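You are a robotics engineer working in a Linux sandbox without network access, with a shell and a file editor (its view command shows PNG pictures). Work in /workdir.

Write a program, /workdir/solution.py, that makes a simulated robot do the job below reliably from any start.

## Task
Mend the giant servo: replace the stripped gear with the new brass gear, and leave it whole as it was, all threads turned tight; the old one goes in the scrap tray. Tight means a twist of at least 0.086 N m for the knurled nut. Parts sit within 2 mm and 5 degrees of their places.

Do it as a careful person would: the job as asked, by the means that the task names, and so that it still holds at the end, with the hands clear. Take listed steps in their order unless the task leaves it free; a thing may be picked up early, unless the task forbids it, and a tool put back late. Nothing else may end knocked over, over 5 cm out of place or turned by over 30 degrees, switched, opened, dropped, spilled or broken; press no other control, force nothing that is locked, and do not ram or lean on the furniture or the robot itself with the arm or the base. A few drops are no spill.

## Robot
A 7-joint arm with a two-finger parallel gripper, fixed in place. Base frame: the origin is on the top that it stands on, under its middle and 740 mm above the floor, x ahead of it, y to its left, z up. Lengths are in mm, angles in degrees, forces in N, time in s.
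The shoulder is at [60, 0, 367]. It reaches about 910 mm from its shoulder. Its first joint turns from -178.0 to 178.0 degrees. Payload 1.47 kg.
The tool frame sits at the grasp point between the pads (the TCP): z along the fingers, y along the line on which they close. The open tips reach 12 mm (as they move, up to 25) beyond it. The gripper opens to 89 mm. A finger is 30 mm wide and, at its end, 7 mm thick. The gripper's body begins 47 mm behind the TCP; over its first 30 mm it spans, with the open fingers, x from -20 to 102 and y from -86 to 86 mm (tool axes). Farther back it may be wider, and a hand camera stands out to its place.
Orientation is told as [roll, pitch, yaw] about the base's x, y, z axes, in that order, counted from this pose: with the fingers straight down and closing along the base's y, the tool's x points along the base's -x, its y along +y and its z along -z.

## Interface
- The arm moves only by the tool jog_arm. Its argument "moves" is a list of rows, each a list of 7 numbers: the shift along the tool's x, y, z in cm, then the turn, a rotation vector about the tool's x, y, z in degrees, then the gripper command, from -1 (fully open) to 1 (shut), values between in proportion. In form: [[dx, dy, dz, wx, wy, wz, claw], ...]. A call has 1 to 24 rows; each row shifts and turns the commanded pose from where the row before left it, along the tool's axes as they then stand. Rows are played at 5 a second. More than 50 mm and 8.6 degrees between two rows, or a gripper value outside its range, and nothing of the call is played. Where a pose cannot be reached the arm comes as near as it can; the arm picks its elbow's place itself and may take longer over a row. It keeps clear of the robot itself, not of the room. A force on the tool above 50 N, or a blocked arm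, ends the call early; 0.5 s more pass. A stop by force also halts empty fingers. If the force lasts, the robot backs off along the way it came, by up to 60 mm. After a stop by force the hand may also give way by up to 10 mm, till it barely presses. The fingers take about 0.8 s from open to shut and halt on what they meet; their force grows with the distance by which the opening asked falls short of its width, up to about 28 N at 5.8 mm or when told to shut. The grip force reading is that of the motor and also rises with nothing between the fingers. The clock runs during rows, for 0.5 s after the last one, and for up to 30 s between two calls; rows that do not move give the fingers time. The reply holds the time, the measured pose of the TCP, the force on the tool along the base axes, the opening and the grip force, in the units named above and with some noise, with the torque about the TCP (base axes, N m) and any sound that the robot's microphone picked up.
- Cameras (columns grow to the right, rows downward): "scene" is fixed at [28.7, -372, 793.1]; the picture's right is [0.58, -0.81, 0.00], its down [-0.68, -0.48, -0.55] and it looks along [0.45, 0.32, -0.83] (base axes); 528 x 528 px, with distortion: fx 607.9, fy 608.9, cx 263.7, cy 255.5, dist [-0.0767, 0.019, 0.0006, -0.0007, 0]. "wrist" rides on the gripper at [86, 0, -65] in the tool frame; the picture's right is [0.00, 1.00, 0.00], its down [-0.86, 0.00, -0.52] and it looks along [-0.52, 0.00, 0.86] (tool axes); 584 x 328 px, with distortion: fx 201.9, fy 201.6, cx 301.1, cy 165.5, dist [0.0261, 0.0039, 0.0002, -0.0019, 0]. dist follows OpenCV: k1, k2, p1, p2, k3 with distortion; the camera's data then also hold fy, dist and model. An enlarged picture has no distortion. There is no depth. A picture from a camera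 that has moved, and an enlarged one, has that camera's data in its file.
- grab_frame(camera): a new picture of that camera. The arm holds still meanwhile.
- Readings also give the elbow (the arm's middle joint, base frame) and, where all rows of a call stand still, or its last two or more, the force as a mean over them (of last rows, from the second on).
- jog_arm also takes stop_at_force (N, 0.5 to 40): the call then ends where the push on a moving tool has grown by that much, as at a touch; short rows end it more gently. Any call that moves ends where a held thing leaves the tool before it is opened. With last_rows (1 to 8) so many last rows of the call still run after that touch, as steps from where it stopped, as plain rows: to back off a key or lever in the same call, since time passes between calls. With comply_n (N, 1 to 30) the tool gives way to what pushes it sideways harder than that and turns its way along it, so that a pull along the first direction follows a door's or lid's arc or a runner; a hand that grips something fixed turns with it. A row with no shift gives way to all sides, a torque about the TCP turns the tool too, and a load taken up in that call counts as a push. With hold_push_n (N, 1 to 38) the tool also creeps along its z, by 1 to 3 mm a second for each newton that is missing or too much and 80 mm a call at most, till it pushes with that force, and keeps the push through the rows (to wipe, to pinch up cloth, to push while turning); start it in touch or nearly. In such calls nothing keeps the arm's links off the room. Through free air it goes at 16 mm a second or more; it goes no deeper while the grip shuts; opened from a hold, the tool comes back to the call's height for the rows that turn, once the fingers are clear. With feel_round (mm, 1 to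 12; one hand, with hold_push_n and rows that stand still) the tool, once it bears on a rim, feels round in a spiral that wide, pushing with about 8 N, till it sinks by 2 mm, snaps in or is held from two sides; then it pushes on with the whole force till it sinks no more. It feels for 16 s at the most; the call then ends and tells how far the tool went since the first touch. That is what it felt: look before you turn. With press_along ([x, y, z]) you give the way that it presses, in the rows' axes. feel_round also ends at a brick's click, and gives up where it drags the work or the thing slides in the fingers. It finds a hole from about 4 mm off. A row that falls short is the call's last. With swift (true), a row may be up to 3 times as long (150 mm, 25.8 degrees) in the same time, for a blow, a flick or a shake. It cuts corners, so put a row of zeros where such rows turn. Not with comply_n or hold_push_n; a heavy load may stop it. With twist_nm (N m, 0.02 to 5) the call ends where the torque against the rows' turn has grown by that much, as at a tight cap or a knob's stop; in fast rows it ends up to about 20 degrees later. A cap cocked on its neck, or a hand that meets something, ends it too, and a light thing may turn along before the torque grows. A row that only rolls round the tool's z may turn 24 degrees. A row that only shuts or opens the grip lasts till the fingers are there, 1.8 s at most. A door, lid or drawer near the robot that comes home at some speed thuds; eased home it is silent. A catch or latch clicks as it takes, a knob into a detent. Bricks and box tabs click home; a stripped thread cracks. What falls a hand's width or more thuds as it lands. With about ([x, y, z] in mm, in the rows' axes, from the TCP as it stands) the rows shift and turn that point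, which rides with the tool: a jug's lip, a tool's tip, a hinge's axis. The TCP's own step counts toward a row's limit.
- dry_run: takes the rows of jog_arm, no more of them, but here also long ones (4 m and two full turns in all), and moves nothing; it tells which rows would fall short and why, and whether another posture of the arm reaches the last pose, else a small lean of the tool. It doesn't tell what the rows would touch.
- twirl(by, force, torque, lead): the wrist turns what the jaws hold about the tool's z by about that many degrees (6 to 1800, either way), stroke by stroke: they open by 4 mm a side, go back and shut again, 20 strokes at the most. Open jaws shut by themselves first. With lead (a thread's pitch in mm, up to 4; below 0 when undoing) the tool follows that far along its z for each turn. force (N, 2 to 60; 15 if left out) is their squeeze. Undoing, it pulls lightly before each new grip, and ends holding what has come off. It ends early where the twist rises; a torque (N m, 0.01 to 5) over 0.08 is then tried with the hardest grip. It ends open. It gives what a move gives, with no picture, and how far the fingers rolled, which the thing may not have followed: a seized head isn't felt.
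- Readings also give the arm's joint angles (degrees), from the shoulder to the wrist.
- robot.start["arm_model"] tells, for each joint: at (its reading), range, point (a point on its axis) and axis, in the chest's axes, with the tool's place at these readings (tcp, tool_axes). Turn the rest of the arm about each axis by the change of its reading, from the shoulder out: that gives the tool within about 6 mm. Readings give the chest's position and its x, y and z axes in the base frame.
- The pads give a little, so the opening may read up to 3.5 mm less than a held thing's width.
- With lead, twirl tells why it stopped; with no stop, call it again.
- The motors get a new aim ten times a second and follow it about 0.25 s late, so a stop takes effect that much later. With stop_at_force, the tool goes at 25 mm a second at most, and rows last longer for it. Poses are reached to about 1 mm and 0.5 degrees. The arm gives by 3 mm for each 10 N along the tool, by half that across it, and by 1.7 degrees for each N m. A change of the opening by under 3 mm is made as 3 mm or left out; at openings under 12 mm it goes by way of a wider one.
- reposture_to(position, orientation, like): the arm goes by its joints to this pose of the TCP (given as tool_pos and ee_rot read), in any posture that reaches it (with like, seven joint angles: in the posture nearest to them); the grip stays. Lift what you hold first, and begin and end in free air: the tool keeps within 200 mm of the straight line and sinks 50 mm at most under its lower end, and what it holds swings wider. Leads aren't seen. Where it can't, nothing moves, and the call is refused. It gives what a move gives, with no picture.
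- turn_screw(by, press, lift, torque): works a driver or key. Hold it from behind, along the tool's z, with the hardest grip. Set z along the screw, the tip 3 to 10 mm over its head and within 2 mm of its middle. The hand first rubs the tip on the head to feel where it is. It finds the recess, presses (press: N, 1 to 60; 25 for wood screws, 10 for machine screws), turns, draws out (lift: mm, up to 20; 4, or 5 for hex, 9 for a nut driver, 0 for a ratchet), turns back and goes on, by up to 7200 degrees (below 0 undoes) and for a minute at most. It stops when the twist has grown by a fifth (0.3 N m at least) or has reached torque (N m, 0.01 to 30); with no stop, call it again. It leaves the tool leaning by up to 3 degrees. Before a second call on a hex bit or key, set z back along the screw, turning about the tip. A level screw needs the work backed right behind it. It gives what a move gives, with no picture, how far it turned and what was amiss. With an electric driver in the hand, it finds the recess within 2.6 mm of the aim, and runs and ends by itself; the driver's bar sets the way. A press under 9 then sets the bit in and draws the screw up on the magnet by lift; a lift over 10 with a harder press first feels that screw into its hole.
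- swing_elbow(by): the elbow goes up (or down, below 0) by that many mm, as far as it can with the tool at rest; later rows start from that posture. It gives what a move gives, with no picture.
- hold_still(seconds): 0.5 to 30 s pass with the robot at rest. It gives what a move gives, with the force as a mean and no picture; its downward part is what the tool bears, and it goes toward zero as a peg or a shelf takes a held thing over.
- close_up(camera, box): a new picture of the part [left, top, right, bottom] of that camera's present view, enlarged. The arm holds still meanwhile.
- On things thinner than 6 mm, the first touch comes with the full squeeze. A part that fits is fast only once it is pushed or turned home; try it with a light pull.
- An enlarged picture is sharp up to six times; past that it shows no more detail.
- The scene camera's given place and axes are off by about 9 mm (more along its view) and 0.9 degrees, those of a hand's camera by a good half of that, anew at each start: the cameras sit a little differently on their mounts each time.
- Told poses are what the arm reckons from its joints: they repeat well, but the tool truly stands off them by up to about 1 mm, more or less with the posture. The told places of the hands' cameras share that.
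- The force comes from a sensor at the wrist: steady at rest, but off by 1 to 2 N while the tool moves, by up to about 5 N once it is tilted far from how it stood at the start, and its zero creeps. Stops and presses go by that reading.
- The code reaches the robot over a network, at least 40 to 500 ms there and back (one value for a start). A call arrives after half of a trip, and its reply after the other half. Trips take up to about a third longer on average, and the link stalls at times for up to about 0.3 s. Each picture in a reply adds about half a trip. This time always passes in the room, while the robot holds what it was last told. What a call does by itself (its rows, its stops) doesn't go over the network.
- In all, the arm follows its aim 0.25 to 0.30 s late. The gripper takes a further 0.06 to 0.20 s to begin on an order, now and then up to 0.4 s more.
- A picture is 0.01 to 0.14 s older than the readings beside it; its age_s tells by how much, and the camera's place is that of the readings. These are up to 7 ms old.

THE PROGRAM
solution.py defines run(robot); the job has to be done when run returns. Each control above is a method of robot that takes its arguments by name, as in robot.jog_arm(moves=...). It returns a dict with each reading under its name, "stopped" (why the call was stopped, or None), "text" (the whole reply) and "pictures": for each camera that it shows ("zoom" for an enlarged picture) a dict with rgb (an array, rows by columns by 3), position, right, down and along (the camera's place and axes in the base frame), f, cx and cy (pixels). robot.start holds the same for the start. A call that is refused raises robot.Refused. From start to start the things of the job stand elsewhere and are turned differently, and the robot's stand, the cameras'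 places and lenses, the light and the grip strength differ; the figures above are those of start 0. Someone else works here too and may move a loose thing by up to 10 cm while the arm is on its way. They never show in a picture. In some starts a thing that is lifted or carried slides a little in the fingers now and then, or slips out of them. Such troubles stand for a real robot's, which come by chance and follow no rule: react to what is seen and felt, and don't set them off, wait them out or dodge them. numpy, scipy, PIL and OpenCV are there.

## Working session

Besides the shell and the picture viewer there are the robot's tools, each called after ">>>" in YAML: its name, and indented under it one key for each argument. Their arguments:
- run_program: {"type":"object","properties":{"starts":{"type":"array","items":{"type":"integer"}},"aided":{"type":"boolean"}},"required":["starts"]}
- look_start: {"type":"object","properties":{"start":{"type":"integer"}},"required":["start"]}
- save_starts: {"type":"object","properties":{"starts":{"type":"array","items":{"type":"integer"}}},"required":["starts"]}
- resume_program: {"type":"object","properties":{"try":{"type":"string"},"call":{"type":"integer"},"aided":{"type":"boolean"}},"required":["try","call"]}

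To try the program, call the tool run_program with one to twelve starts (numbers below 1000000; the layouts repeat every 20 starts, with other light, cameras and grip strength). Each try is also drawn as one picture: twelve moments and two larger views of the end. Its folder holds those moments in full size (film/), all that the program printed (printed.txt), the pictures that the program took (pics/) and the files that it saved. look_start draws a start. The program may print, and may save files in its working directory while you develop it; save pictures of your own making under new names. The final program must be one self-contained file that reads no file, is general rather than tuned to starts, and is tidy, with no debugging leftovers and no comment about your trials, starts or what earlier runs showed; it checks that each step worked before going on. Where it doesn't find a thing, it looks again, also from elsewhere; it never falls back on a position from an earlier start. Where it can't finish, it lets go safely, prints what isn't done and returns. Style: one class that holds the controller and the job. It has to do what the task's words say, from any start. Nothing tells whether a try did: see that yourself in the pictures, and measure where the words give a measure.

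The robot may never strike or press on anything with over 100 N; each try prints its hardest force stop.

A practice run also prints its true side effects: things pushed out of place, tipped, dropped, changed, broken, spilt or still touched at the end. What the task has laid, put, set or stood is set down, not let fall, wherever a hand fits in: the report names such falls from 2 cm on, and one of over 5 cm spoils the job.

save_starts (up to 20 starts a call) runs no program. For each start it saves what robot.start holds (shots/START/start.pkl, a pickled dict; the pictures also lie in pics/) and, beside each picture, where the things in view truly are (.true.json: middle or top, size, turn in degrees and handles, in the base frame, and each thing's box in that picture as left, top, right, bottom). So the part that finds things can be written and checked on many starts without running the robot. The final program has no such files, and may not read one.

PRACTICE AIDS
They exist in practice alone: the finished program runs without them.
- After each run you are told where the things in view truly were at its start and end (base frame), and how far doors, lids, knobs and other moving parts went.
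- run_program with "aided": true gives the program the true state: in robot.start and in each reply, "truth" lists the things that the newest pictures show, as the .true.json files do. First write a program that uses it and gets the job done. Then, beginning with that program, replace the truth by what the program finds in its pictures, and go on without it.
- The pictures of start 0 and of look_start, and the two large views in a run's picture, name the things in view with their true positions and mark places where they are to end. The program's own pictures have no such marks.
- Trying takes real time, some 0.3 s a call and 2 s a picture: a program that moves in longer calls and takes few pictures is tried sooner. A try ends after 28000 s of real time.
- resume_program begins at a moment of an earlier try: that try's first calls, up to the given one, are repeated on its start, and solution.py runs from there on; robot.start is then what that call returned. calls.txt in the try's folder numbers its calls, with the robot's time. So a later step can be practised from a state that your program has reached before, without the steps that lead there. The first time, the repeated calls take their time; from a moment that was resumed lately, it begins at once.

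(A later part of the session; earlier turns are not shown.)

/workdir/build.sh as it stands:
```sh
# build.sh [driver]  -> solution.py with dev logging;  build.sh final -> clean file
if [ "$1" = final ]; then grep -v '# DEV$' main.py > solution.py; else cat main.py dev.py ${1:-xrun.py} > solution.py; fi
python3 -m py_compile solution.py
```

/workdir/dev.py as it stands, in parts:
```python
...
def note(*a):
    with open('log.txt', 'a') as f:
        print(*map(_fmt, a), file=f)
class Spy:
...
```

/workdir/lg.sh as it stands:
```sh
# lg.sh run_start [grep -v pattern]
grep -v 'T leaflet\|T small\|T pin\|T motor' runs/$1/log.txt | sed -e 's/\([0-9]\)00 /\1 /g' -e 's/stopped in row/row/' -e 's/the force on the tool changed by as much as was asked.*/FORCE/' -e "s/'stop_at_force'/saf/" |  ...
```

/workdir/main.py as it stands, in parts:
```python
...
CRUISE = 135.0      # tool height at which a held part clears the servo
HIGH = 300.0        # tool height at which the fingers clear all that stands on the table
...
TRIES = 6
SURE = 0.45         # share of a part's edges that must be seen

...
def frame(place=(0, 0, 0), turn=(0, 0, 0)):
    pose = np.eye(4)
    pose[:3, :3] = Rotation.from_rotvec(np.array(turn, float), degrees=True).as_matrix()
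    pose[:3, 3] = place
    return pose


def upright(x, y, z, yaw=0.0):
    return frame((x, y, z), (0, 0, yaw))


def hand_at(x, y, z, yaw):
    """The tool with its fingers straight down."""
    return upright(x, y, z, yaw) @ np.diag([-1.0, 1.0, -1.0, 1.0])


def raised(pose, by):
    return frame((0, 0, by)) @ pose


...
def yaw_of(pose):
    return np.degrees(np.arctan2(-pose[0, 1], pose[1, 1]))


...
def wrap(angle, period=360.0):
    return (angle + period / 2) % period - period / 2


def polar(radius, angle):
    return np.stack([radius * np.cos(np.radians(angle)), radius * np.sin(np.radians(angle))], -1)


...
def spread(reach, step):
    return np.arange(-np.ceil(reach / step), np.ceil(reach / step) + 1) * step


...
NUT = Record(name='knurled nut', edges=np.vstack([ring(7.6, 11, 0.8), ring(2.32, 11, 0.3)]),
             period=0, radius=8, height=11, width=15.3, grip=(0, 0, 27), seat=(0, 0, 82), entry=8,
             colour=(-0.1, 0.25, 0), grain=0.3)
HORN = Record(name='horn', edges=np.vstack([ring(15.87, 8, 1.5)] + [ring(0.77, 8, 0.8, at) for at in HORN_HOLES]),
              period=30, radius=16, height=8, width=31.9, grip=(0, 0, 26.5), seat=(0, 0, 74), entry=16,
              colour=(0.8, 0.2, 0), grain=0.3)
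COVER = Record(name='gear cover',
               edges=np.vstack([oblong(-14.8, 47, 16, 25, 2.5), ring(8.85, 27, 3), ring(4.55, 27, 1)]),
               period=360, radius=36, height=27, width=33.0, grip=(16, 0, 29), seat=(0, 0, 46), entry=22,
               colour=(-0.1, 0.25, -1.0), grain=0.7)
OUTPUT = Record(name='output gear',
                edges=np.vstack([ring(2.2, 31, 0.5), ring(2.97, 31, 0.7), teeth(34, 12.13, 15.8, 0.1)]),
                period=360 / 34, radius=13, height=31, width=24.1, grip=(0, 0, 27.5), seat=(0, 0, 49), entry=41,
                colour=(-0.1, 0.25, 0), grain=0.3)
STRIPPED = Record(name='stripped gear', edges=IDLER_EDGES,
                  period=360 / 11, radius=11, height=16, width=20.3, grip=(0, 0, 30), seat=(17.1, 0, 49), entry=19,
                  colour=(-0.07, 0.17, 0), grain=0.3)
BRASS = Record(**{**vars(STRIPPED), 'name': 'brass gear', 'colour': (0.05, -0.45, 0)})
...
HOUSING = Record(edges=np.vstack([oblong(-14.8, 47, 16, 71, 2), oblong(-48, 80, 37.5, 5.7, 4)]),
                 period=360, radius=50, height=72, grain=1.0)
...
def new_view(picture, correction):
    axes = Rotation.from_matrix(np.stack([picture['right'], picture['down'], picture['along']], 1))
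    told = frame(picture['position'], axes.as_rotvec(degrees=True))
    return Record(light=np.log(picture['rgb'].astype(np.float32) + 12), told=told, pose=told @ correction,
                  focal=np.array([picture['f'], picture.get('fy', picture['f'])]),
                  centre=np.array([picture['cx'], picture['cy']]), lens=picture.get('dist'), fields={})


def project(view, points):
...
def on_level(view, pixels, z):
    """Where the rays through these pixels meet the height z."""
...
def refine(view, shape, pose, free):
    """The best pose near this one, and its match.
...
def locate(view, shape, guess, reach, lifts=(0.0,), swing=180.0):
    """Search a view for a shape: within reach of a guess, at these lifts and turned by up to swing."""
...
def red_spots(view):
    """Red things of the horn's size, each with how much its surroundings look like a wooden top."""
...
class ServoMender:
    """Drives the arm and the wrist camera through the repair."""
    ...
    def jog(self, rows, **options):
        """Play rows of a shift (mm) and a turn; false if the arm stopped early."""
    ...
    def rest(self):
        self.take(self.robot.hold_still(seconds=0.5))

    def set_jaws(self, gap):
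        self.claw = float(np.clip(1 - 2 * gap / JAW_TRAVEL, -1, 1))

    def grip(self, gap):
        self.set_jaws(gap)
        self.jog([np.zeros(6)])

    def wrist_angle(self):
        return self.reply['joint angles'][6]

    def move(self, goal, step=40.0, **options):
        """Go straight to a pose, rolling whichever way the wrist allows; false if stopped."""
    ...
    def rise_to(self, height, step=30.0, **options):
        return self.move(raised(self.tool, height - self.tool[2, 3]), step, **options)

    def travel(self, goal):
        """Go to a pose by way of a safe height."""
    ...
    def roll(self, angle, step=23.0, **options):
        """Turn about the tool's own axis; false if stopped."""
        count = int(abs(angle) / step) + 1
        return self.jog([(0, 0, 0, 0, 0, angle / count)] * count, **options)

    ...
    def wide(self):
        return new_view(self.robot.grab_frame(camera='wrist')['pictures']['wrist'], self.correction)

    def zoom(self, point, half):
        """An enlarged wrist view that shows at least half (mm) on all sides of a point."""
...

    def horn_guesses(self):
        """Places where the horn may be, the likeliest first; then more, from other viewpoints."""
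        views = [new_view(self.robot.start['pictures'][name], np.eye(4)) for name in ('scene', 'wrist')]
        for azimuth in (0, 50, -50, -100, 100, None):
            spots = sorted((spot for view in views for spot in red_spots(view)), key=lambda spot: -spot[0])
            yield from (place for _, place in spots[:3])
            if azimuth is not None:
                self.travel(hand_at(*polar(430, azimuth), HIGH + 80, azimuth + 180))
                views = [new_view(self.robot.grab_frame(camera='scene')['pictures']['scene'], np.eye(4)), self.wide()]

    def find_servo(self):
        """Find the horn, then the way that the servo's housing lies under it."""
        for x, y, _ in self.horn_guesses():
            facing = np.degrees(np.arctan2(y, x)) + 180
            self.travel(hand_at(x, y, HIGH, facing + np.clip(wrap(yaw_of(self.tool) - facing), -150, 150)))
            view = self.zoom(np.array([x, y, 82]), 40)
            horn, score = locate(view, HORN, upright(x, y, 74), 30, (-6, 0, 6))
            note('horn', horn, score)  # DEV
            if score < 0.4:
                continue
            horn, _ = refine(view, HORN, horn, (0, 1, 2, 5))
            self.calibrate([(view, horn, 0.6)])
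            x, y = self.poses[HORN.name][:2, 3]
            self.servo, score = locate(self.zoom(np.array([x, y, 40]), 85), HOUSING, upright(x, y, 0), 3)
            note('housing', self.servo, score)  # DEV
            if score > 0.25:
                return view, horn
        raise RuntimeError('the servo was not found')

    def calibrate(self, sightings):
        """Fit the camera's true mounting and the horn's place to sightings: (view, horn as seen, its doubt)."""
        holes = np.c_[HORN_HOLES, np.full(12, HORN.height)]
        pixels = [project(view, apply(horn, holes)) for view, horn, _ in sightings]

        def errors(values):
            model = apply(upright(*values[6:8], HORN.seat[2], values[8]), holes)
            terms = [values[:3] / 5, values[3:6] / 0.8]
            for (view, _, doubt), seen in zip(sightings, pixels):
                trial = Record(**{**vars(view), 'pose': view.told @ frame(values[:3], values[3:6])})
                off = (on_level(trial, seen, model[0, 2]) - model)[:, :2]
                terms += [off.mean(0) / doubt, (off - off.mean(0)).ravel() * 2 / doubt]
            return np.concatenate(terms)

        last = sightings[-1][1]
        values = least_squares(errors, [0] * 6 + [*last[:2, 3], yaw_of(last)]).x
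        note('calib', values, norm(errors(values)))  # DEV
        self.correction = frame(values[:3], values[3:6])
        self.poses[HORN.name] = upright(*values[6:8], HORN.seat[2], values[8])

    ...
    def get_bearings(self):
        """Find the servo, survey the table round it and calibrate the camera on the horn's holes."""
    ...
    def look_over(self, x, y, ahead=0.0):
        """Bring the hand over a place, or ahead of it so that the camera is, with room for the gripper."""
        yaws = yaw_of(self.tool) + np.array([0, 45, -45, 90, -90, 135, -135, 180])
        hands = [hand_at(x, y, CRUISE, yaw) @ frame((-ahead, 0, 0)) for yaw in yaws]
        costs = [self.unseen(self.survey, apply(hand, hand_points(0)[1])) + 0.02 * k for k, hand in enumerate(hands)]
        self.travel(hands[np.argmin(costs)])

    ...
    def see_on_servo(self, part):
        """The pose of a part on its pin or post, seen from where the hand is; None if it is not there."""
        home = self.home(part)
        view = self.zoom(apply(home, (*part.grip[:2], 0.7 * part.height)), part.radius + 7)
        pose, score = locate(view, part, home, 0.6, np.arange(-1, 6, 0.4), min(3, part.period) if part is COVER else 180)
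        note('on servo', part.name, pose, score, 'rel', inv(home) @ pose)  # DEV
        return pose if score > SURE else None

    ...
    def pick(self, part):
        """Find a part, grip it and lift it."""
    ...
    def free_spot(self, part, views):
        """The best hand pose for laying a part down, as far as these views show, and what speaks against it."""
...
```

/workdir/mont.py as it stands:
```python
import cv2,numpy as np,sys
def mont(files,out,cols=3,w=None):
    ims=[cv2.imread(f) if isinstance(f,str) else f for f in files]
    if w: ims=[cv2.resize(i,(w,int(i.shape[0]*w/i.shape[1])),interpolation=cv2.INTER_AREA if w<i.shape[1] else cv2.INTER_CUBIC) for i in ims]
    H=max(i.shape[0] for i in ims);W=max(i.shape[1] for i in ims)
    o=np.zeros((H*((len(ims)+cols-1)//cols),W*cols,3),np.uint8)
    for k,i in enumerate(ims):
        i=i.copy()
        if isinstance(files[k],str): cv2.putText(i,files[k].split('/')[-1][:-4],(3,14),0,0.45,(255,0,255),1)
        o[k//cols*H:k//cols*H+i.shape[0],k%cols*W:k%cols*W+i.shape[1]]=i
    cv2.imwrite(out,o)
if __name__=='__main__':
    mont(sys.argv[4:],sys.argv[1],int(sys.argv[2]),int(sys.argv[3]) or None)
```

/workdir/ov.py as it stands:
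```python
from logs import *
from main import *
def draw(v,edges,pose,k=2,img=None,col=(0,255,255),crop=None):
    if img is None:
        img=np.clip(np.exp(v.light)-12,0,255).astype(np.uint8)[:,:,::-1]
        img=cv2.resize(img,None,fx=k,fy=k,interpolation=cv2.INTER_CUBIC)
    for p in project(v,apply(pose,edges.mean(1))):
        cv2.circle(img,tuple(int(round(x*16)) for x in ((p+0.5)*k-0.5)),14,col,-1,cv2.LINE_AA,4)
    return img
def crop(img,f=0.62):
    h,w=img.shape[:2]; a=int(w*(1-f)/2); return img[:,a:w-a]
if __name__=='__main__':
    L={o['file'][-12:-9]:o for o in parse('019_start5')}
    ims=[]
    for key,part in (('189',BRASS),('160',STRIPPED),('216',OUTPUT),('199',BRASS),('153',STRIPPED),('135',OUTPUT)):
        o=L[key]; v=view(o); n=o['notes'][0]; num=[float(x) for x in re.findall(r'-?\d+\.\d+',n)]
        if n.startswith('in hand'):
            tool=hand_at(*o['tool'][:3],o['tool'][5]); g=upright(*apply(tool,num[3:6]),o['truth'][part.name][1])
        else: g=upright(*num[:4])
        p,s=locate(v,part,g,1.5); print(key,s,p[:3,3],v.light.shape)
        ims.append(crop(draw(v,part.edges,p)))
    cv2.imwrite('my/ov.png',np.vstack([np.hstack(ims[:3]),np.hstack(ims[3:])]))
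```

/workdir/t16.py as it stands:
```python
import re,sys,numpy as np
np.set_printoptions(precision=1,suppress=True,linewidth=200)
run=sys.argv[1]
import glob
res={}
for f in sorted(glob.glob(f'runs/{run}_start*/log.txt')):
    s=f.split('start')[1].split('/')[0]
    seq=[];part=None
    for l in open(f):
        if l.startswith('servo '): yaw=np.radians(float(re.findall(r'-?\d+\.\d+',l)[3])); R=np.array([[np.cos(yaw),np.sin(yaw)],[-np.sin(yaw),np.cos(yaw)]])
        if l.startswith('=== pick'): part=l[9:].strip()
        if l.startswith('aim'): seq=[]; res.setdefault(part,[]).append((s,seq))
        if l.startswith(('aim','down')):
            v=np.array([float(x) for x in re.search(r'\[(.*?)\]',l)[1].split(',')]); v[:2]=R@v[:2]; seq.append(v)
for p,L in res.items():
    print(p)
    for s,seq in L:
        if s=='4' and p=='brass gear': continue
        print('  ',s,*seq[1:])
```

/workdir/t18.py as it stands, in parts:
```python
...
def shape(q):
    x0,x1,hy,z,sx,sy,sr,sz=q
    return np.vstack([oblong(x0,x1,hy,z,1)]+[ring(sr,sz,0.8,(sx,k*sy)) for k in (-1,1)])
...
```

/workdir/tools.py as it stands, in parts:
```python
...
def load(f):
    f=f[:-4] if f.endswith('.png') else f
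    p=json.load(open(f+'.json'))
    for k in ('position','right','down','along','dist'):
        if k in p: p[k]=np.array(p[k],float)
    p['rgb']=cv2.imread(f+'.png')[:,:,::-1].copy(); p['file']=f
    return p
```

View /workdir/my/ov.png

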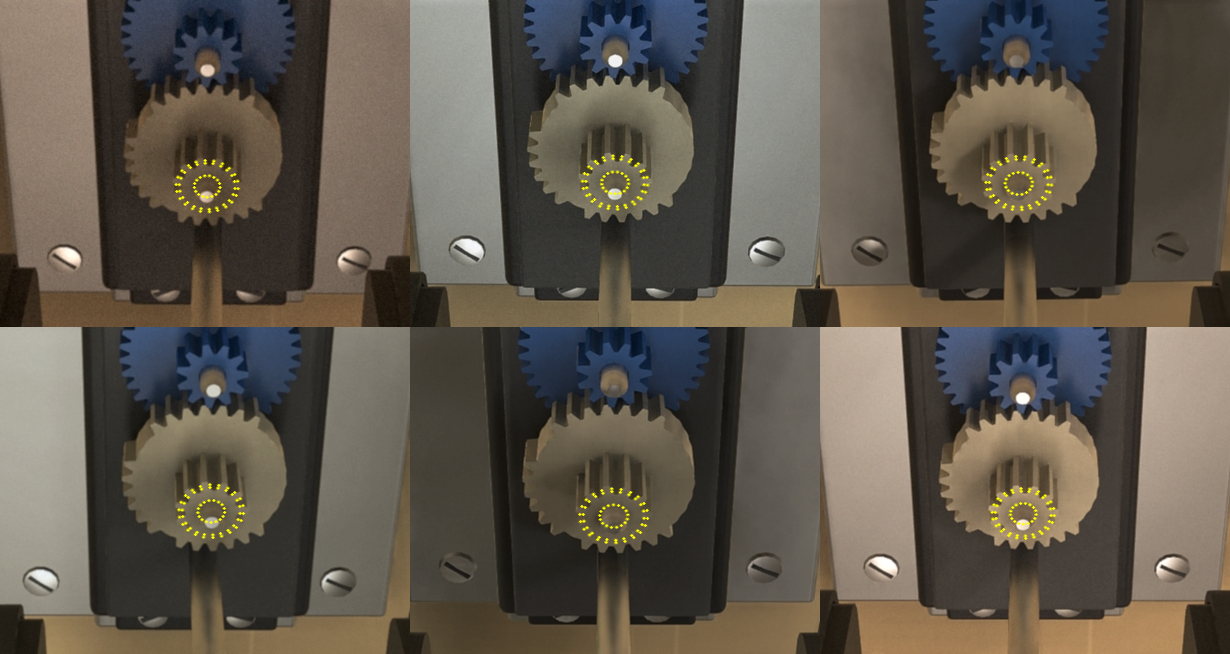

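```bash
cd /workdir && python3 t16.py 025 | cut -c1-170; echo; grep -h '^find' runs/02[025]_start*/log.txt | awk '{print $NF}' | sort -n | awk '{printf "%.2f\n",$1}' | uniq -c | tr -s ' \n' ' ' ; echo; grep -h '^in hand' runs/02[25]_start*/log.txt | sed 's/.*yaw [-0-9.]* \([0-9.]*\) full.*/\1/' | sort -n | head -8 | tr '\n' ' '; grep -h '^near' runs/02[25]_start*/log.txt | awk '{print $NF}' | sort -n | head -8 | tr '\n' ' '; grep -h '^twists' runs/025*/log.txt | cut -c1-150; grep -h "hold_push_n': [123][0-9]" runs/025*/log.txt | cut -c1-190 | head -24
```

```text
brass gear
   13 [ 0.4 -0.3  8.9] [ 1.1 -0.5  0.2]
   15 [ 0.1  0.2 17.5] [-0.5 -0.7 -0.1]
   20 [0.4 0.3 0.2]
   30 [ 0.8  0.  -0.3]
   36 [ 0.2 -0.   0. ]
   37 [ 0.9 -0.2 15.2] [ 0.9  0.1 -0. ]
output gear
   13 [ 0.4 -0.5 30.5] [-0.3 -0.1 -0.4]
   15 [ 0.5 -0.2  0. ]
   20 [-0.   0.5 35. ] [ 0.7  0.8 -0.2]
   30 [ 0.5 -0.  31. ] [-0.4  0.3 -0.1]
   36 [-0.1  0.6 -0.3]
   37 [ 0.6  0.1 40. ] [-0.  -0.1 -0.1]
   4 [ 0.  -0.1 42.1] [ 1.2  1.1 31.6] [0.8 1.5 1.1]
gear cover
   13 [0.6 0.  5.8] [1.4 0.  1.5]
   15 [ 0.1  0.2 11.8] [ 1.  -0.1  1.9]
   20 [ 0.5 -0.4  8.1] [0.1 0.7 4.1] [0.2 0.1 4.4] [1.1 0.4 3.7]
   20 [-0.1 -0.4  4.5] [-0.5  0.3  0.3]
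   30 [ 0.9 -0.3  4.8] [ 1.5 -0.   1.1]
   36 [0.3 0.2 5.3] [1.4 0.3 1.3]
   37 [0.6 0.5 5.4] [0.1 0.2 1.6]
   4 [-0.2  0.3  6.4] [0.8 0.8 2.2]
horn
   13 [ 0.4 -0.5  0.2]
   15 [ 0.1 -0.   5.6] [-0.5  0.1 -0.3]
   20 [0.3 0.1 5.9] [-0.4  0.3 -0.4]
   30 [ 0.4 -0.1  0.3]
   36 [0.1 0.2 5.8] [-1.   0.3 -0.3]
   37 [-0.1 -0.1  5.7] [-0.9 -0.3 -0.3]
   4 [1.  0.1 7. ] [-0.3  1.3  0.8]
knurled nut
   13 [-0.  -0.2  0. ]
   15 [-0.2 -0.1  0. ]
   20 [-0.3 -0.5  2.9] [-0.2  0.6 -0.2]
   30 [0.6 0.2 0.5]
   36 [ 0.2 -0.2  3. ] [-0.1  0.3 -0.4]
   37 [ 0.1 -0.5  2.6] [-0.3 -0.1 -0.1]
   4 [-0.1  0.9 -0.1]

 4 -0.00 1 0.01 3 0.02 3 0.03 2 0.06 2 0.11 3 0.12 1 0.13 12 0.14 7 0.15 6 0.16 7 0.17 14 0.18 8 0.19 3 0.20 10 0.21 6 0.22 11 0.23 6 0.24 4 0.25 5 0.26 3 0.28 2 0.29 1 0.31 1 0.34 2 0.35 1 0.61 1 0.62 1 0.63 1 0.64 4 0.65 1 0.66 3 0.67 3 0.68 1 0.69 2 0.70 2 0.71 2 0.72 3 0.73 1 0.74 2 0.75 3 0.76 2 0.77 3 0.78 1 0.79 1 0.80 2 0.81 2 0.82 3 0.83 5 0.84 8 0.85 10 0.86 2 0.87 5 0.88 5 0.89 18 0.90 13 0.91 9 0.92 6 0.93 7 0.94 7 0.95 6 0.96 2 0.97 3 0.98 2 0.99 1 1.00 3 1.01 4 1.02 3 1.03 3 1.04 3 1.05 4 1.06 1 1.07 1 1.09 
0.267 0.311 0.317 0.394 0.421 0.431 0.438 0.444 -0.000 0.005 0.508 0.639 0.651 0.665 0.701 0.711 twists [0.05, 0.06, 0.09, 0.15, 0.2, 0.25, 0.22, 0.14, 0.07, 0.01, 0.24, 0.14, 0.13, 0.08] 0.010
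twists [0.03, 0.05, 0.05, 0.11, 0.19, 0.21, 0.2, 0.11, 0.06, 0.02, 0.1, 0.21, 0.15, 0.12] -0.020
twists [0.03, -0.01, 0.05, 0.11, 0.07, 0.1, 0.17, 0.2, 0.15, 0.05, 0.05, -0.01, 0.18, 0.17] 0.000
twists [0.03, 0.08, 0.09, 0.14, 0.18, 0.18, 0.1, 0.08, -0.05, 0.11, 0.24, 0.15, 0.05, 0.05] -0.040
twists [0.05, 0.08, 0.14, 0.16, 0.1, 0.05, -0.05, 0.16, 0.26, 0.15, 0.08, 0.07, -0.03, 0.1] 0.000
twists [-0.05, 0.11, 0.18, 0.21, 0.12, 0.14, 0.05, -0.03, 0.12, 0.19, 0.18, 0.06, 0.01, 0.07] -0.030
twists [0.06, 0.09, 0.05, -0.01, 0.07, 0.08, 0.16, 0.17, 0.13, 0.05, -0.01, 0.05, 0.16, 0.12] -0.010
    #266 411.600 jog 8 {'hold_push_n': 14, 'comply_n': 2} [48.2, -630.1, 97.1] [0.1, 0.0, 90.5] F [-0.19, 3.18, 12.04] Tz 0.010 gap 17.300 0.300 J7 8.800   
    #267 413.900 jog 8 {'hold_push_n': 22, 'comply_n': 2} [48.1, -630.1, 95.7] [0.1, -0.2, 90.5] F [-0.12, 3.16, 20.31] Tz 0.020 gap 17.700 0.700 J7 8.700 {'heard': 'snap'}  
    #268 375.700 jog 8 {'hold_push_n': 14, 'comply_n': 2} [429.2, -51.8, 97.2] [-0.1, -0.1, -180.0] F [-2.44, 0.5, 12.96] Tz 0.010 gap 17.500 1.400 J7 -2.300   
    #269 377.900 jog 8 {'hold_push_n': 22, 'comply_n': 2} [429.2, -51.8, 95.9] [0.0, -0.5, -180.0] F [-2.42, 0.53, 20.39] Tz -0.010 gap 17.500 1.100 J7 -2.000 {'heard': 'snap'}  
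    #283 570.700 jog 8 {'hold_push_n': 14, 'comply_n': 2} [431.1, -52.4, 97.3] [-0.1, 0.0, -180.0] F [-2.58, 0.51, 13.26] Tz 0.010 gap 17.200 0.400 J7 -7.700   
    #284 573.300 jog 8 {'hold_push_n': 22, 'comply_n': 2} [431.2, -52.6, 96.4] [-0.1, -0.3, 180.0] F [-2.35, 0.16, 20.44] Tz 0.000 gap 17.500 0.800 J7 -7.500 {'heard': 'snap'}  
    #261 394.500 jog 8 {'hold_push_n': 14, 'comply_n': 2} [529.6, -52.1, 96.5] [-0.1, -0.2, 179.7] F [-2.46, 0.82, 12.48] Tz 0.010 gap 17.300 0.300 J7 -22.400   
    #262 396.800 jog 8 {'hold_push_n': 22, 'comply_n': 2} [529.3, -52.0, 95.5] [-0.2, -0.2, 179.6] F [-1.87, 0.73, 20.37] Tz 0.000 gap 17.600 1.400 J7 -22.500 {'heard': 'snap'}  
    #260 494.100 jog 8 {'hold_push_n': 14, 'comply_n': 2} [430.5, -202.6, 98.5] [0.2, 0.1, 180.0] F [-2.17, 1.94, 12.48] Tz -0.030 gap 17.600 1.000 J7 -22.200   
    #261 496.800 jog 8 {'hold_push_n': 22, 'comply_n': 2} [430.2, -202.1, 97.0] [0.3, -0.2, 180.0] F [-2.17, 2.15, 20.93] Tz 0.000 gap 17.600 2.200 J7 -21.700 {'heard': 'snap'}  
    #253 415.300 jog 8 {'hold_push_n': 14, 'comply_n': 2} [380.5, -152.1, 97.4] [0.1, 0.0, 180.0] F [-1.78, 0.8, 13.41] Tz -0.010 gap 17.300 0.600 J7 -28.200   
    #254 417.600 jog 8 {'hold_push_n': 22, 'comply_n': 2} [380.6, -152.2, 96.2] [-0.1, -0.3, 179.9] F [-2.2, 1.0, 20.9] Tz 0.020 gap 17.600 1.200 J7 -28.400 {'heard': 'snap'}  
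    #259 390.000 jog 8 {'hold_push_n': 14, 'comply_n': 2} [431.2, -3.4, 98.2] [0.2, 0.2, 179.6] F [-1.53, -0.08, 12.93] Tz 0.020 gap 17.100 0.800 J7 47.100   
    #260 392.200 jog 8 {'hold_push_n': 22, 'comply_n': 2} [431.2, -3.0, 97.0] [0.3, -0.1, -179.9] F [-1.79, 0.02, 20.74] Tz -0.010 gap 17.700 1.200 J7 46.500 {'heard': 'snap'}  
```

```bash
cd /workdir && grep -h '^on servo gear cover' runs/025*/log.txt | sed 's/.*t0.0\] \([0-9.]*\) rel/\1/' | paste - - - ; grep -h '^in hand gear cover' runs/025_start{13,15,30}/log.txt | cut -c19-150;  grep '^in hand' runs/02[25]_start*/log.txt | awk '{for(i=1;i<=NF;i++) if($i=="full" && $(i-1)<0.5) print}' | cut -c6-190
```

```text
0.670 [-0.10 0.10 -0.20 | 0.0 t0.0]	0.654 [-0.14 -0.05 0.60 | 0.3 t0.0]	0.713 [-0.03 -0.23 -0.20 | 0.0 t0.0]
0.616 [-1.04 -0.17 -1.00 | -0.9 t0.0]	0.677 [0.26 0.07 -1.00 | -0.3 t0.0]	0.664 [-1.45 0.36 -0.20 | 0.1 t0.0]
0.669 [-0.07 -0.22 -0.20 | 0.0 t0.0]	0.664 [-0.10 0.03 -0.60 | -0.2 t0.0]	0.669 [0.89 -0.08 1.00 | 0.2 t0.0]
0.677 [-0.08 0.12 -0.20 | -0.2 t0.0]	0.698 [0.03 0.12 -0.20 | -0.1 t0.0]	0.689 [0.00 -0.08 0.20 | -0.5 t0.0]
0.685 [-0.63 0.09 -1.00 | -0.1 t0.0]	0.667 [0.07 -0.19 0.60 | -0.0 t0.0]	0.726 [0.06 0.80 -0.20 | 0.1 t0.0]
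0.674 [-1.43 0.94 0.20 | -0.1 t0.0]		
 was [-15.64, 0.0, 28.47] now [-14.84, -0.17, 28.47] yaw 0.198 0.733 full [-15.7, -0.04, 29.05] [-0.28, 0.53, -0.04] 0.771
 was [-14.84, -0.17, 28.47] now [-14.97, -0.17, 28.47] yaw 0.221 0.696 full [-16.71, 0.06, 29.45] [-0.21, -0.14, -0.1] 0.748
 was [-16.26, 0.0, 29.33] now [-16.1, 0.01, 29.33] yaw 0.585 0.664 full [-18.56, 0.24, 30.74] [0.14, -0.27, -0.2] 0.736
 was [-16.1, 0.01, 29.33] now [-16.04, 0.08, 29.33] yaw 0.159 0.733 full [-19.01, 0.21, 31.08] [0.19, -0.43, 0.83] 0.763
 was [-16.03, 0.0, 29.53] now [-15.61, 0.11, 29.53] yaw 0.153 0.786 full [-16.43, 0.08, 30.13] [0.0, 0.34, 0.22] 0.814
 was [-15.61, 0.11, 29.53] now [-15.49, 0.11, 29.53] yaw -0.010 0.764 full [-16.03, -0.01, 29.73] [0.24, -0.33, 0.03] 0.769
 was [-16.31, 0.0, 28.31] now [-15.62, 0.09, 28.32] yaw -0.036 0.746 full [-16.58, 0.06, 28.97] [-0.06, -0.2, 0.14] 0.797
 was [-15.62, 0.09, 28.32] now [-15.52, 0.11, 28.32] yaw 0.010 0.752 full [-16.99, 0.02, 29.26] [0.07, 0.37, 0.19] 0.816
 was [-15.61, 0.0, 28.58] now [-14.45, 0.01, 28.58] yaw 0.429 0.814 full [-14.58, -0.03, 28.61] [0.12, -0.24, -0.0] 0.817
 was [-14.45, 0.01, 28.58] now [-14.48, -0.0, 28.58] yaw -0.021 0.778 full [-14.67, 0.07, 28.56] [-0.2, -0.49, 0.06] 0.801
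 was [-16.66, 0.0, 28.5] now [-16.79, -0.16, 28.5] yaw 0.232 0.805 full [-17.53, -0.06, 28.88] [-0.16, -0.93, -0.39] 0.829
 was [-16.79, -0.16, 28.5] now [-16.63, -0.09, 28.5] yaw 0.099 0.777 full [-16.84, -0.29, 28.53] [0.46, -0.46, 0.01] 0.795
022_start1/log.txt:in hand output gear was [0.16, 0.0, 27.0] now [0.73, -0.2, 26.99] yaw -0.752 0.486 full [0.8, -0.25, 27.1] [0.08, 0.44, -0.0] 0.497
022_start4/log.txt:in hand brass gear was [-0.49, 0.17, 26.8] now [5.79, -0.53, 26.77] yaw -3.225 0.267 full [1.26, -0.42, 22.23] [0.89, -26.17, -4.2] 0.508
022_start4/log.txt:in hand brass gear was [-0.61, 0.07, 27.4] now [2.0, -0.09, 27.41] yaw -11.985 0.317 full [0.19, 0.04, 23.67] [-0.37, -17.16, -1.09] 0.783
022_start4/log.txt:in hand brass gear was [0.38, -0.04, 27.3] now [1.62, -0.39, 27.31] yaw -2.937 0.311 full [1.22, -0.05, 23.8] [-1.25, -15.97, 1.61] 0.773
022_start6/log.txt:in hand knurled nut was [-0.5, 0.0, 27.7] now [0.25, -0.0, 27.7] yaw 0.000 0.483 full [-0.5, -0.15, 28.34] [0.68, -0.69, -2.73] 0.501
025_start13/log.txt:in hand output gear was [0.91, -0.07, 27.8] now [-2.12, 0.12, 27.81] yaw 9.363 0.394 full [0.89, 0.04, 25.75] [-0.21, 0.07, -0.41] 0.675
025_start15/log.txt:in hand output gear was [0.11, -0.11, 27.4] now [-4.02, -0.12, 27.39] yaw -5.460 0.421 full [0.39, -0.03, 24.7] [-0.25, 0.06, 4.98] 0.650
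025_start20/log.txt:in hand gear cover was [-15.76, -0.13, 28.87] now [-12.22, -0.12, 28.87] yaw -2.306 0.444 full [-18.07, -0.2, 32.11] [0.23, -1.03, -1.63] 0.718
025_start32/log.txt:in hand gear cover was [-14.92, -0.03, 29.8] now [-10.67, -0.02, 29.78] yaw -2.583 0.462 full [-17.12, 0.09, 33.63] [0.0, -2.14, -2.13] 0.720
025_start4/log.txt:in hand output gear was [-0.25, 0.0, 27.3] now [-1.39, -0.05, 27.3] yaw 6.016 0.431 full [2.26, -0.52, 25.12] [0.87, 0.58, 6.43] 0.658
025_start4/log.txt:in hand horn was [-0.34, 0.0, 26.8] now [-1.16, -0.11, 26.81] yaw -0.187 0.438 full [0.97, -0.21, 24.91] [-0.04, 0.26, -0.06] 0.786
```

```bash
cd /workdir && python3 - <<'EOF'
s=open('main.py').read()
def rep(a,b,n=1):
    global s
    assert s.count(a)==n,(a,s.count(a))
    s=s.replace(a,b)
a=s.index("    def horn_guesses(self):"); b=s.index("    def calibrate(self, sightings):")
s=s[:a]+'''    def horn_guesses(self):
        """Places where the horn may be, the likeliest first; then more, as the wrist camera looks round."""
        start = raised(self.tool, max(0, HIGH + 50 - self.tool[2, 3]))
        views = [new_view(self.robot.start['pictures'][name], np.eye(4)) for name in ('scene', 'wrist')]
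        for wrist in (0, 120, -120, None):
            spots = sorted((spot for view in views for spot in red_spots(view)), key=lambda spot: -spot[0])
            yield from (place for _, place in spots[:2])
            if wrist is not None:
                self.move(start, 20, stop_at_force=10)
                self.roll(wrist - self.wrist_angle(), 8, stop_at_force=10)
                views = [new_view(self.robot.grab_frame(camera='scene')['pictures']['scene'], np.eye(4)), self.wide()]

    def find_servo(self):
        """Find the horn, then the way that the servo's housing lies under it."""
        for x, y, _ in self.horn_guesses():
            facing = np.degrees(np.arctan2(y, x)) + 180
            yaw = facing + np.clip(wrap(yaw_of(self.tool) - facing), -150, 150)
            self.move(hand_at(x, y, HIGH, yaw), 20, stop_at_force=10)
            view = self.zoom(np.array([x, y, 82]), 40)
            spots = [place for _, place in red_spots(view) if norm(place[:2] - (x, y)) < 45] or [(x, y, 80)]
            sights = [on_level(view, project(view, spots[0]), 80 + lift) for lift in spread(24, 6)]
            horn, score = max((locate(view, HORN, upright(*(sight - [0, 0, 6])), 7) for sight in sights),
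                              key=lambda entry: entry[1])
            note('horn', horn, score)  # DEV
            if score < SURE:
                continue
            horn, _ = refine(view, HORN, horn, (0, 1, 2, 5))
            self.calibrate([(view, horn, 0.6)])
            x, y = self.poses[HORN.name][:2, 3]
            self.servo, score = locate(self.zoom(np.array([x, y, 40]), 85), HOUSING, upright(x, y, 0), 3)
            note('housing', self.servo, score)  # DEV
            if score > 0.25:
                return view, horn
        raise RuntimeError('the servo was not found')

'''+s[b:]
rep("SURE = 0.45         # share of a part's edges that must be seen","SURE = 0.4          # share of a part's edges that must be seen in a wide search\nLIKELY = 0.3        # and where the part is expected")
rep("        return pose if score > SURE else None","        return pose if score > LIKELY else None")
open('main.py','w').write(s)
EOF
cat > t21.py <<'EOF'
from ov import *
import time
for f in sorted(glob.glob('runs/02[25]_start*/pics/004_zoom.png'))+['runs/025_start27/pics/016_zoom.png']:
    view=new_view(load(f),np.eye(4)); t=time.time()
    x,y,_=on_level(view,np.array(view.light.shape[1::-1])/2,82)
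    spots = [place for _, place in red_spots(view) if norm(place[:2] - (x, y)) < 45] or [(x, y, 80)]
    sights = [on_level(view, project(view, spots[0]), 80 + lift) for lift in spread(24, 6)]
    horn, score = max((locate(view, HORN, upright(*(sight - [0, 0, 6])), 7) for sight in sights), key=lambda entry: entry[1])
    print(f[5:17],len(spots),np.round(spots[0],0),np.round(horn[:3,3],1),round(score,2),round(time.time()-t,1))
EOF
python3 t21.py; grep -h '^housing' runs/02[25]*/log.txt | awk '{print $NF}' | sort -n | head -5
```

```text
022_start5/p 1 [ 415. -101.   80.] [ 414.8 -101.    80. ] 0.75 1.3
022_start6/p 1 [611.  54.  80.] [614.   52.6  68. ] 0.68 1.4
025_start23/ 1 [249.  72.  80.] [237.2  81.   98. ] 0.0 1.3
025_start27/ 1 [413. -47.  80.] [410.  -49.1  92. ] 0.65 1.3
025_start30/ 1 [517. -51.  80.] [518.7 -49.8  74. ] 0.68 1.4
025_start27/ 1 [418. -56.  80.] [420.8 -56.4  92. ] 0.59 1.4
0.742
0.744
0.745
0.762
0.768
```

```bash
cd /workdir && sed -i "s#for f in sorted(glob.glob('runs/02\[25\]_start\*/pics/004_zoom.png'))+\['runs/025_start27/pics/016_zoom.png'\]:#for f in [sorted(glob.glob(d+'/pics/*zoom.png'))[0] for d in sorted(glob.glob('runs/02[25]_start*'))]:#" t21.py && python3 t21.py; bash lg.sh 025_start23 160 | grep -v ' T ' | head -12; python3 mont.py my/a.png 2 528 runs/025_start23/pics/000_scene.png runs/025_start23/pics/004_zoom.png
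```

```text
022_start1/p 1 [ 462. -105.   80.] [ 465.6 -104.4   68. ] 0.72 1.2
022_start11/ 1 [418. -52.  80.] [417.6 -52.3  80. ] 0.65 1.2
022_start13/ 1 [  45. -609.   80.] [  45.1 -608.6   80. ] 0.63 1.3
022_start14/ 1 [ 465. -394.   80.] [ 467.5 -393.5   74. ] 0.69 1.3
022_start18/ 1 [ 463. -155.   80.] [ 463. -155.   80.] 0.64 1.2
022_start19/ 1 [ 362. -149.   80.] [ 363.5 -148.8   74. ] 0.66 1.4
022_start2/p 1 [396. 398.  80.] [396.2 398.1  80. ] 0.72 1.3
022_start4/p 1 [411.  -2.  80.] [411.  -2.  80.] 0.63 1.2
022_start5/p 1 [ 415. -101.   80.] [ 414.8 -101.    80. ] 0.75 1.2
022_start6/p 1 [611.  54.  80.] [614.   52.6  68. ] 0.68 1.3
022_start8/p 1 [ 457. -152.   80.] [ 455.6 -152.1   86. ] 0.75 1.3
022_start9/p 1 [ 417. -151.   80.] [ 413.9 -151.6   74. ] 0.54 1.4
025_start13/ 1 [  45. -609.   80.] [  45.1 -608.6   80. ] 0.63 1.3
025_start15/ 1 [415. -54.  80.] [415.3 -53.5  80. ] 0.74 1.3
025_start20/ 1 [413. -52.  80.] [411.6 -52.7  86. ] 0.72 1.2
025_start23/ 1 [249.  72.  80.] [237.2  81.   98. ] 0.0 1.2
025_start27/ 1 [413. -47.  80.] [410.  -49.1  92. ] 0.65 1.3
025_start30/ 1 [517. -51.  80.] [518.7 -49.8  74. ] 0.68 1.4
025_start32/ 1 [ 461. -202.   80.] [ 461.4 -202.1   80. ] 0.72 1.4
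025_start36/ 1 [ 416. -202.   80.] [ 418. -202.   74.] 0.64 1.4
025_start37/ 1 [ 360. -156.   80.] [ 358.9 -156.2   86. ] 0.71 1.4
025_start4/p 1 [411.  -2.  80.] [411.  -2.  80.] 0.64 1.3
    #1 5.4 jog 24  [274.2, -79.4, 325.6] [0.1, -0.1, -162.0] F [0.1, -0.3, -0.1] Tz 0.0 gap 88.8 0.1 J7 -26.0   
    #2 9.6 jog 18  [249.7, 72.4, 298.6] [-0.3, -0.2, -13.7] F [0.3, -0.2, 0.0] Tz 0.0 gap 88.8 0.1 J7 -122.2   
    #3 close_up wrist real 8 
horn [277.05 100.92 68.00 | -4.3 t0.0] 0.059
    #4 21.5 jog 24  [341.4, -64.0, 299.3] [0.1, 0.0, 148.3] F [0.0, 0.0, -0.1] Tz 0.0 gap 88.8 0.1 J7 21.3   
    #5 25.5 jog 17  [405.7, -161.2, 298.3] [0.3, 0.4, 8.4] F [0.3, 0.2, 0.0] Tz -0.010 gap 88.8 0.1 J7 143.6   
    #6 close_up wrist real 29 
horn [411.86 -154.37 74.00 | -0.5 t0.0] 0.627
calib [0.0, 0.3, -0.5, -0.03, 0.0, 0.0, 412.24, -154.29, -0.54] 0.132
    #7 close_up wrist real 44 
housing [411.54 -154.62 0.00 | -0.5 t0.0] 0.768
    #8 33.2 jog 2  [406.2, -161.4, 298.8] [0.4, 0.0, 32.0] F [0.0, -0.1, 0.0] Tz 0.0 gap 88.8 0.0 J7 120.4   
```

View /workdir/my/a.png

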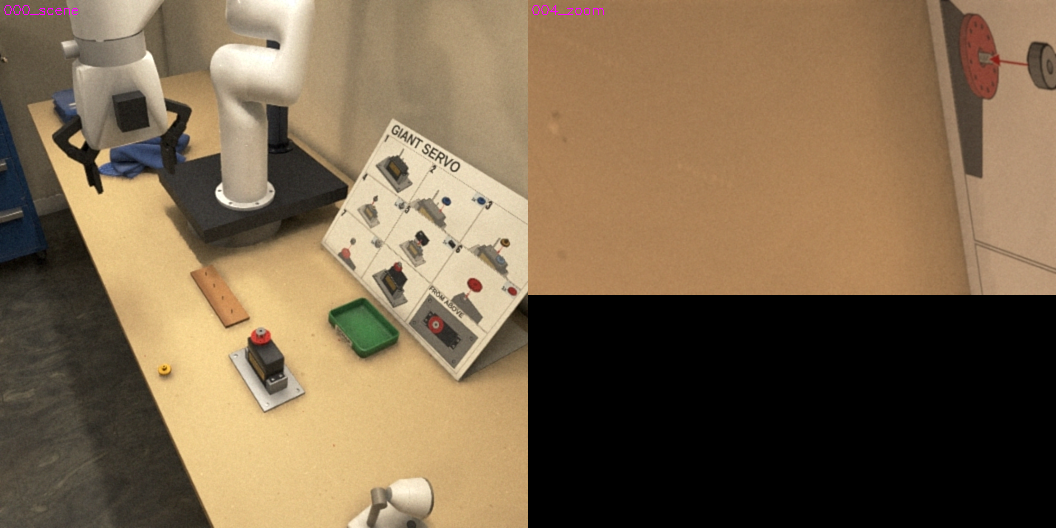

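```bash
cd /workdir && sed -i 's/for _, place in spots\[:2\])/for _, place in spots[:3])/' main.py && cat > d1.py <<'EOF'

TRUE = {'horn': 'round servo horn'}
def truth_of(m, part):
    return m.robot.truth[TRUE.get(part.name, part.name)]

def spill(m, part, rng, lean):
    hand, _ = m.free_spot(part, m.survey)
    x, y = hand[:2, 3]
    yaw = np.degrees(np.arctan2(y, x)) + 180
    m.travel(hand_at(x, y, CRUISE, yaw))
    if lean:
        m.move(hand_at(x, y, 160, yaw))
        m.move(m.tool @ frame(turn=(0, lean, 0)))
        m.part = None; m.grip(70)
        m.rest()
        m.move(hand_at(x, y, 160, yaw))
    else:
        m.part = None
        m.set_jaws(70)
        m.jog([(*polar(14, rng.uniform(0, 360)), 0, 0, 0, 5)] * 3)
    m.rest(); m.rest()

def run(robot):
    m = ServoMender(Spy(robot)); rng = np.random.default_rng(int(abs(m.tool[:3, 3]).sum() * 1000) + int(m.camera.light.sum()))
    m.get_bearings()
    for part in (NUT, HORN, COVER, OUTPUT, STRIPPED, BRASS):
        for lean in (0, rng.uniform(45, 75), rng.uniform(60, 85)):
            try:
                m.pick(part)
            except RuntimeError as e:
                note('SETBACK', e); break
            spill(m, part, rng, lean)
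            m.rise_to(HIGH); m.wide()
            t = truth_of(m, part); c = np.array(t['centre'], float)
            note('dropped', part.name, lean, c, t['tilt'], t.get('size'))
            if c[2] < -5 or norm(c[:2]) > 740 or norm(c[:2]) < 230:
                m.poses.pop(part.name, None); break
            m.poses[part.name] = upright(*c[:2], 0, t['yaw']) @ frame(np.multiply(part.grip, [-1, -1, 0]))
            if t['tilt'] > 5:
                m.set_jaws(part.width + 12)
                m.look_over(*c[:2])
                for k in range(2):
                    m.zoom(c, part.radius + 14)
                    note('sample', part.name, c, t['tilt'], t['yaw'])
                    if k == 0:
                        m.wide()
                        m.roll(-100 * np.sign(m.wrist_angle()))
                break
EOF
bash build.sh d1.py; python3 - <<'EOF'
import pickle
s=pickle.load(open('/workdir/shots/0/start.pkl','rb'))
print(s['arm_model'])
EOF
```

```text
{'at': [-23.4, -9.48, -12.47, 125.03, -2.23, 64.21, 145.26], 'range': [[-175.0, 175.0], [-116.0, 118.0], [-175.0, 175.0], [-3.0, 181.0], [-175.0, 175.0], [-95.0, 178.0], [-175.0, 175.0]], 'point': [[60.0, 0.0, 0.0], [60.0, 0.0, 0.0], [15.7, 19.2, 289.0], [57.6, -11.3, 297.5], [337.1, -208.7, 218.4], [337.1, -208.7, 218.4], [399.6, -252.0, 121.5]], 'axis': [[0.0, 0.0, 1.0], [0.3972, 0.9177, 0.0], [-0.1511, 0.0654, 0.9863], [0.5833, 0.8115, 0.0356], [0.7403, -0.5131, -0.4345], [0.5698, 0.8218, 0.0005], [0.0008, 0.0, -1.0]], 'slides': [False, False, False, False, False, False, False], 'tcp': [399.7, -252.0, -28.3], 'tool_axes': [[-1.0, -0.0001, -0.0008], [-0.0001, 1.0, 0.0], [0.0008, 0.0, -1.0]]}
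```

```bash
cd /workdir && python3 - <<'EOF'
s=open('d1.py').read()
s=s.replace("yaw = np.degrees(np.arctan2(y, x)) + 180","yaw = yaw_of(m.servo) - 90")
s=s.replace("160","165")
open('d1.py','w').write(s)
EOF
bash build.sh d1.py
```

```text
(no output)
```

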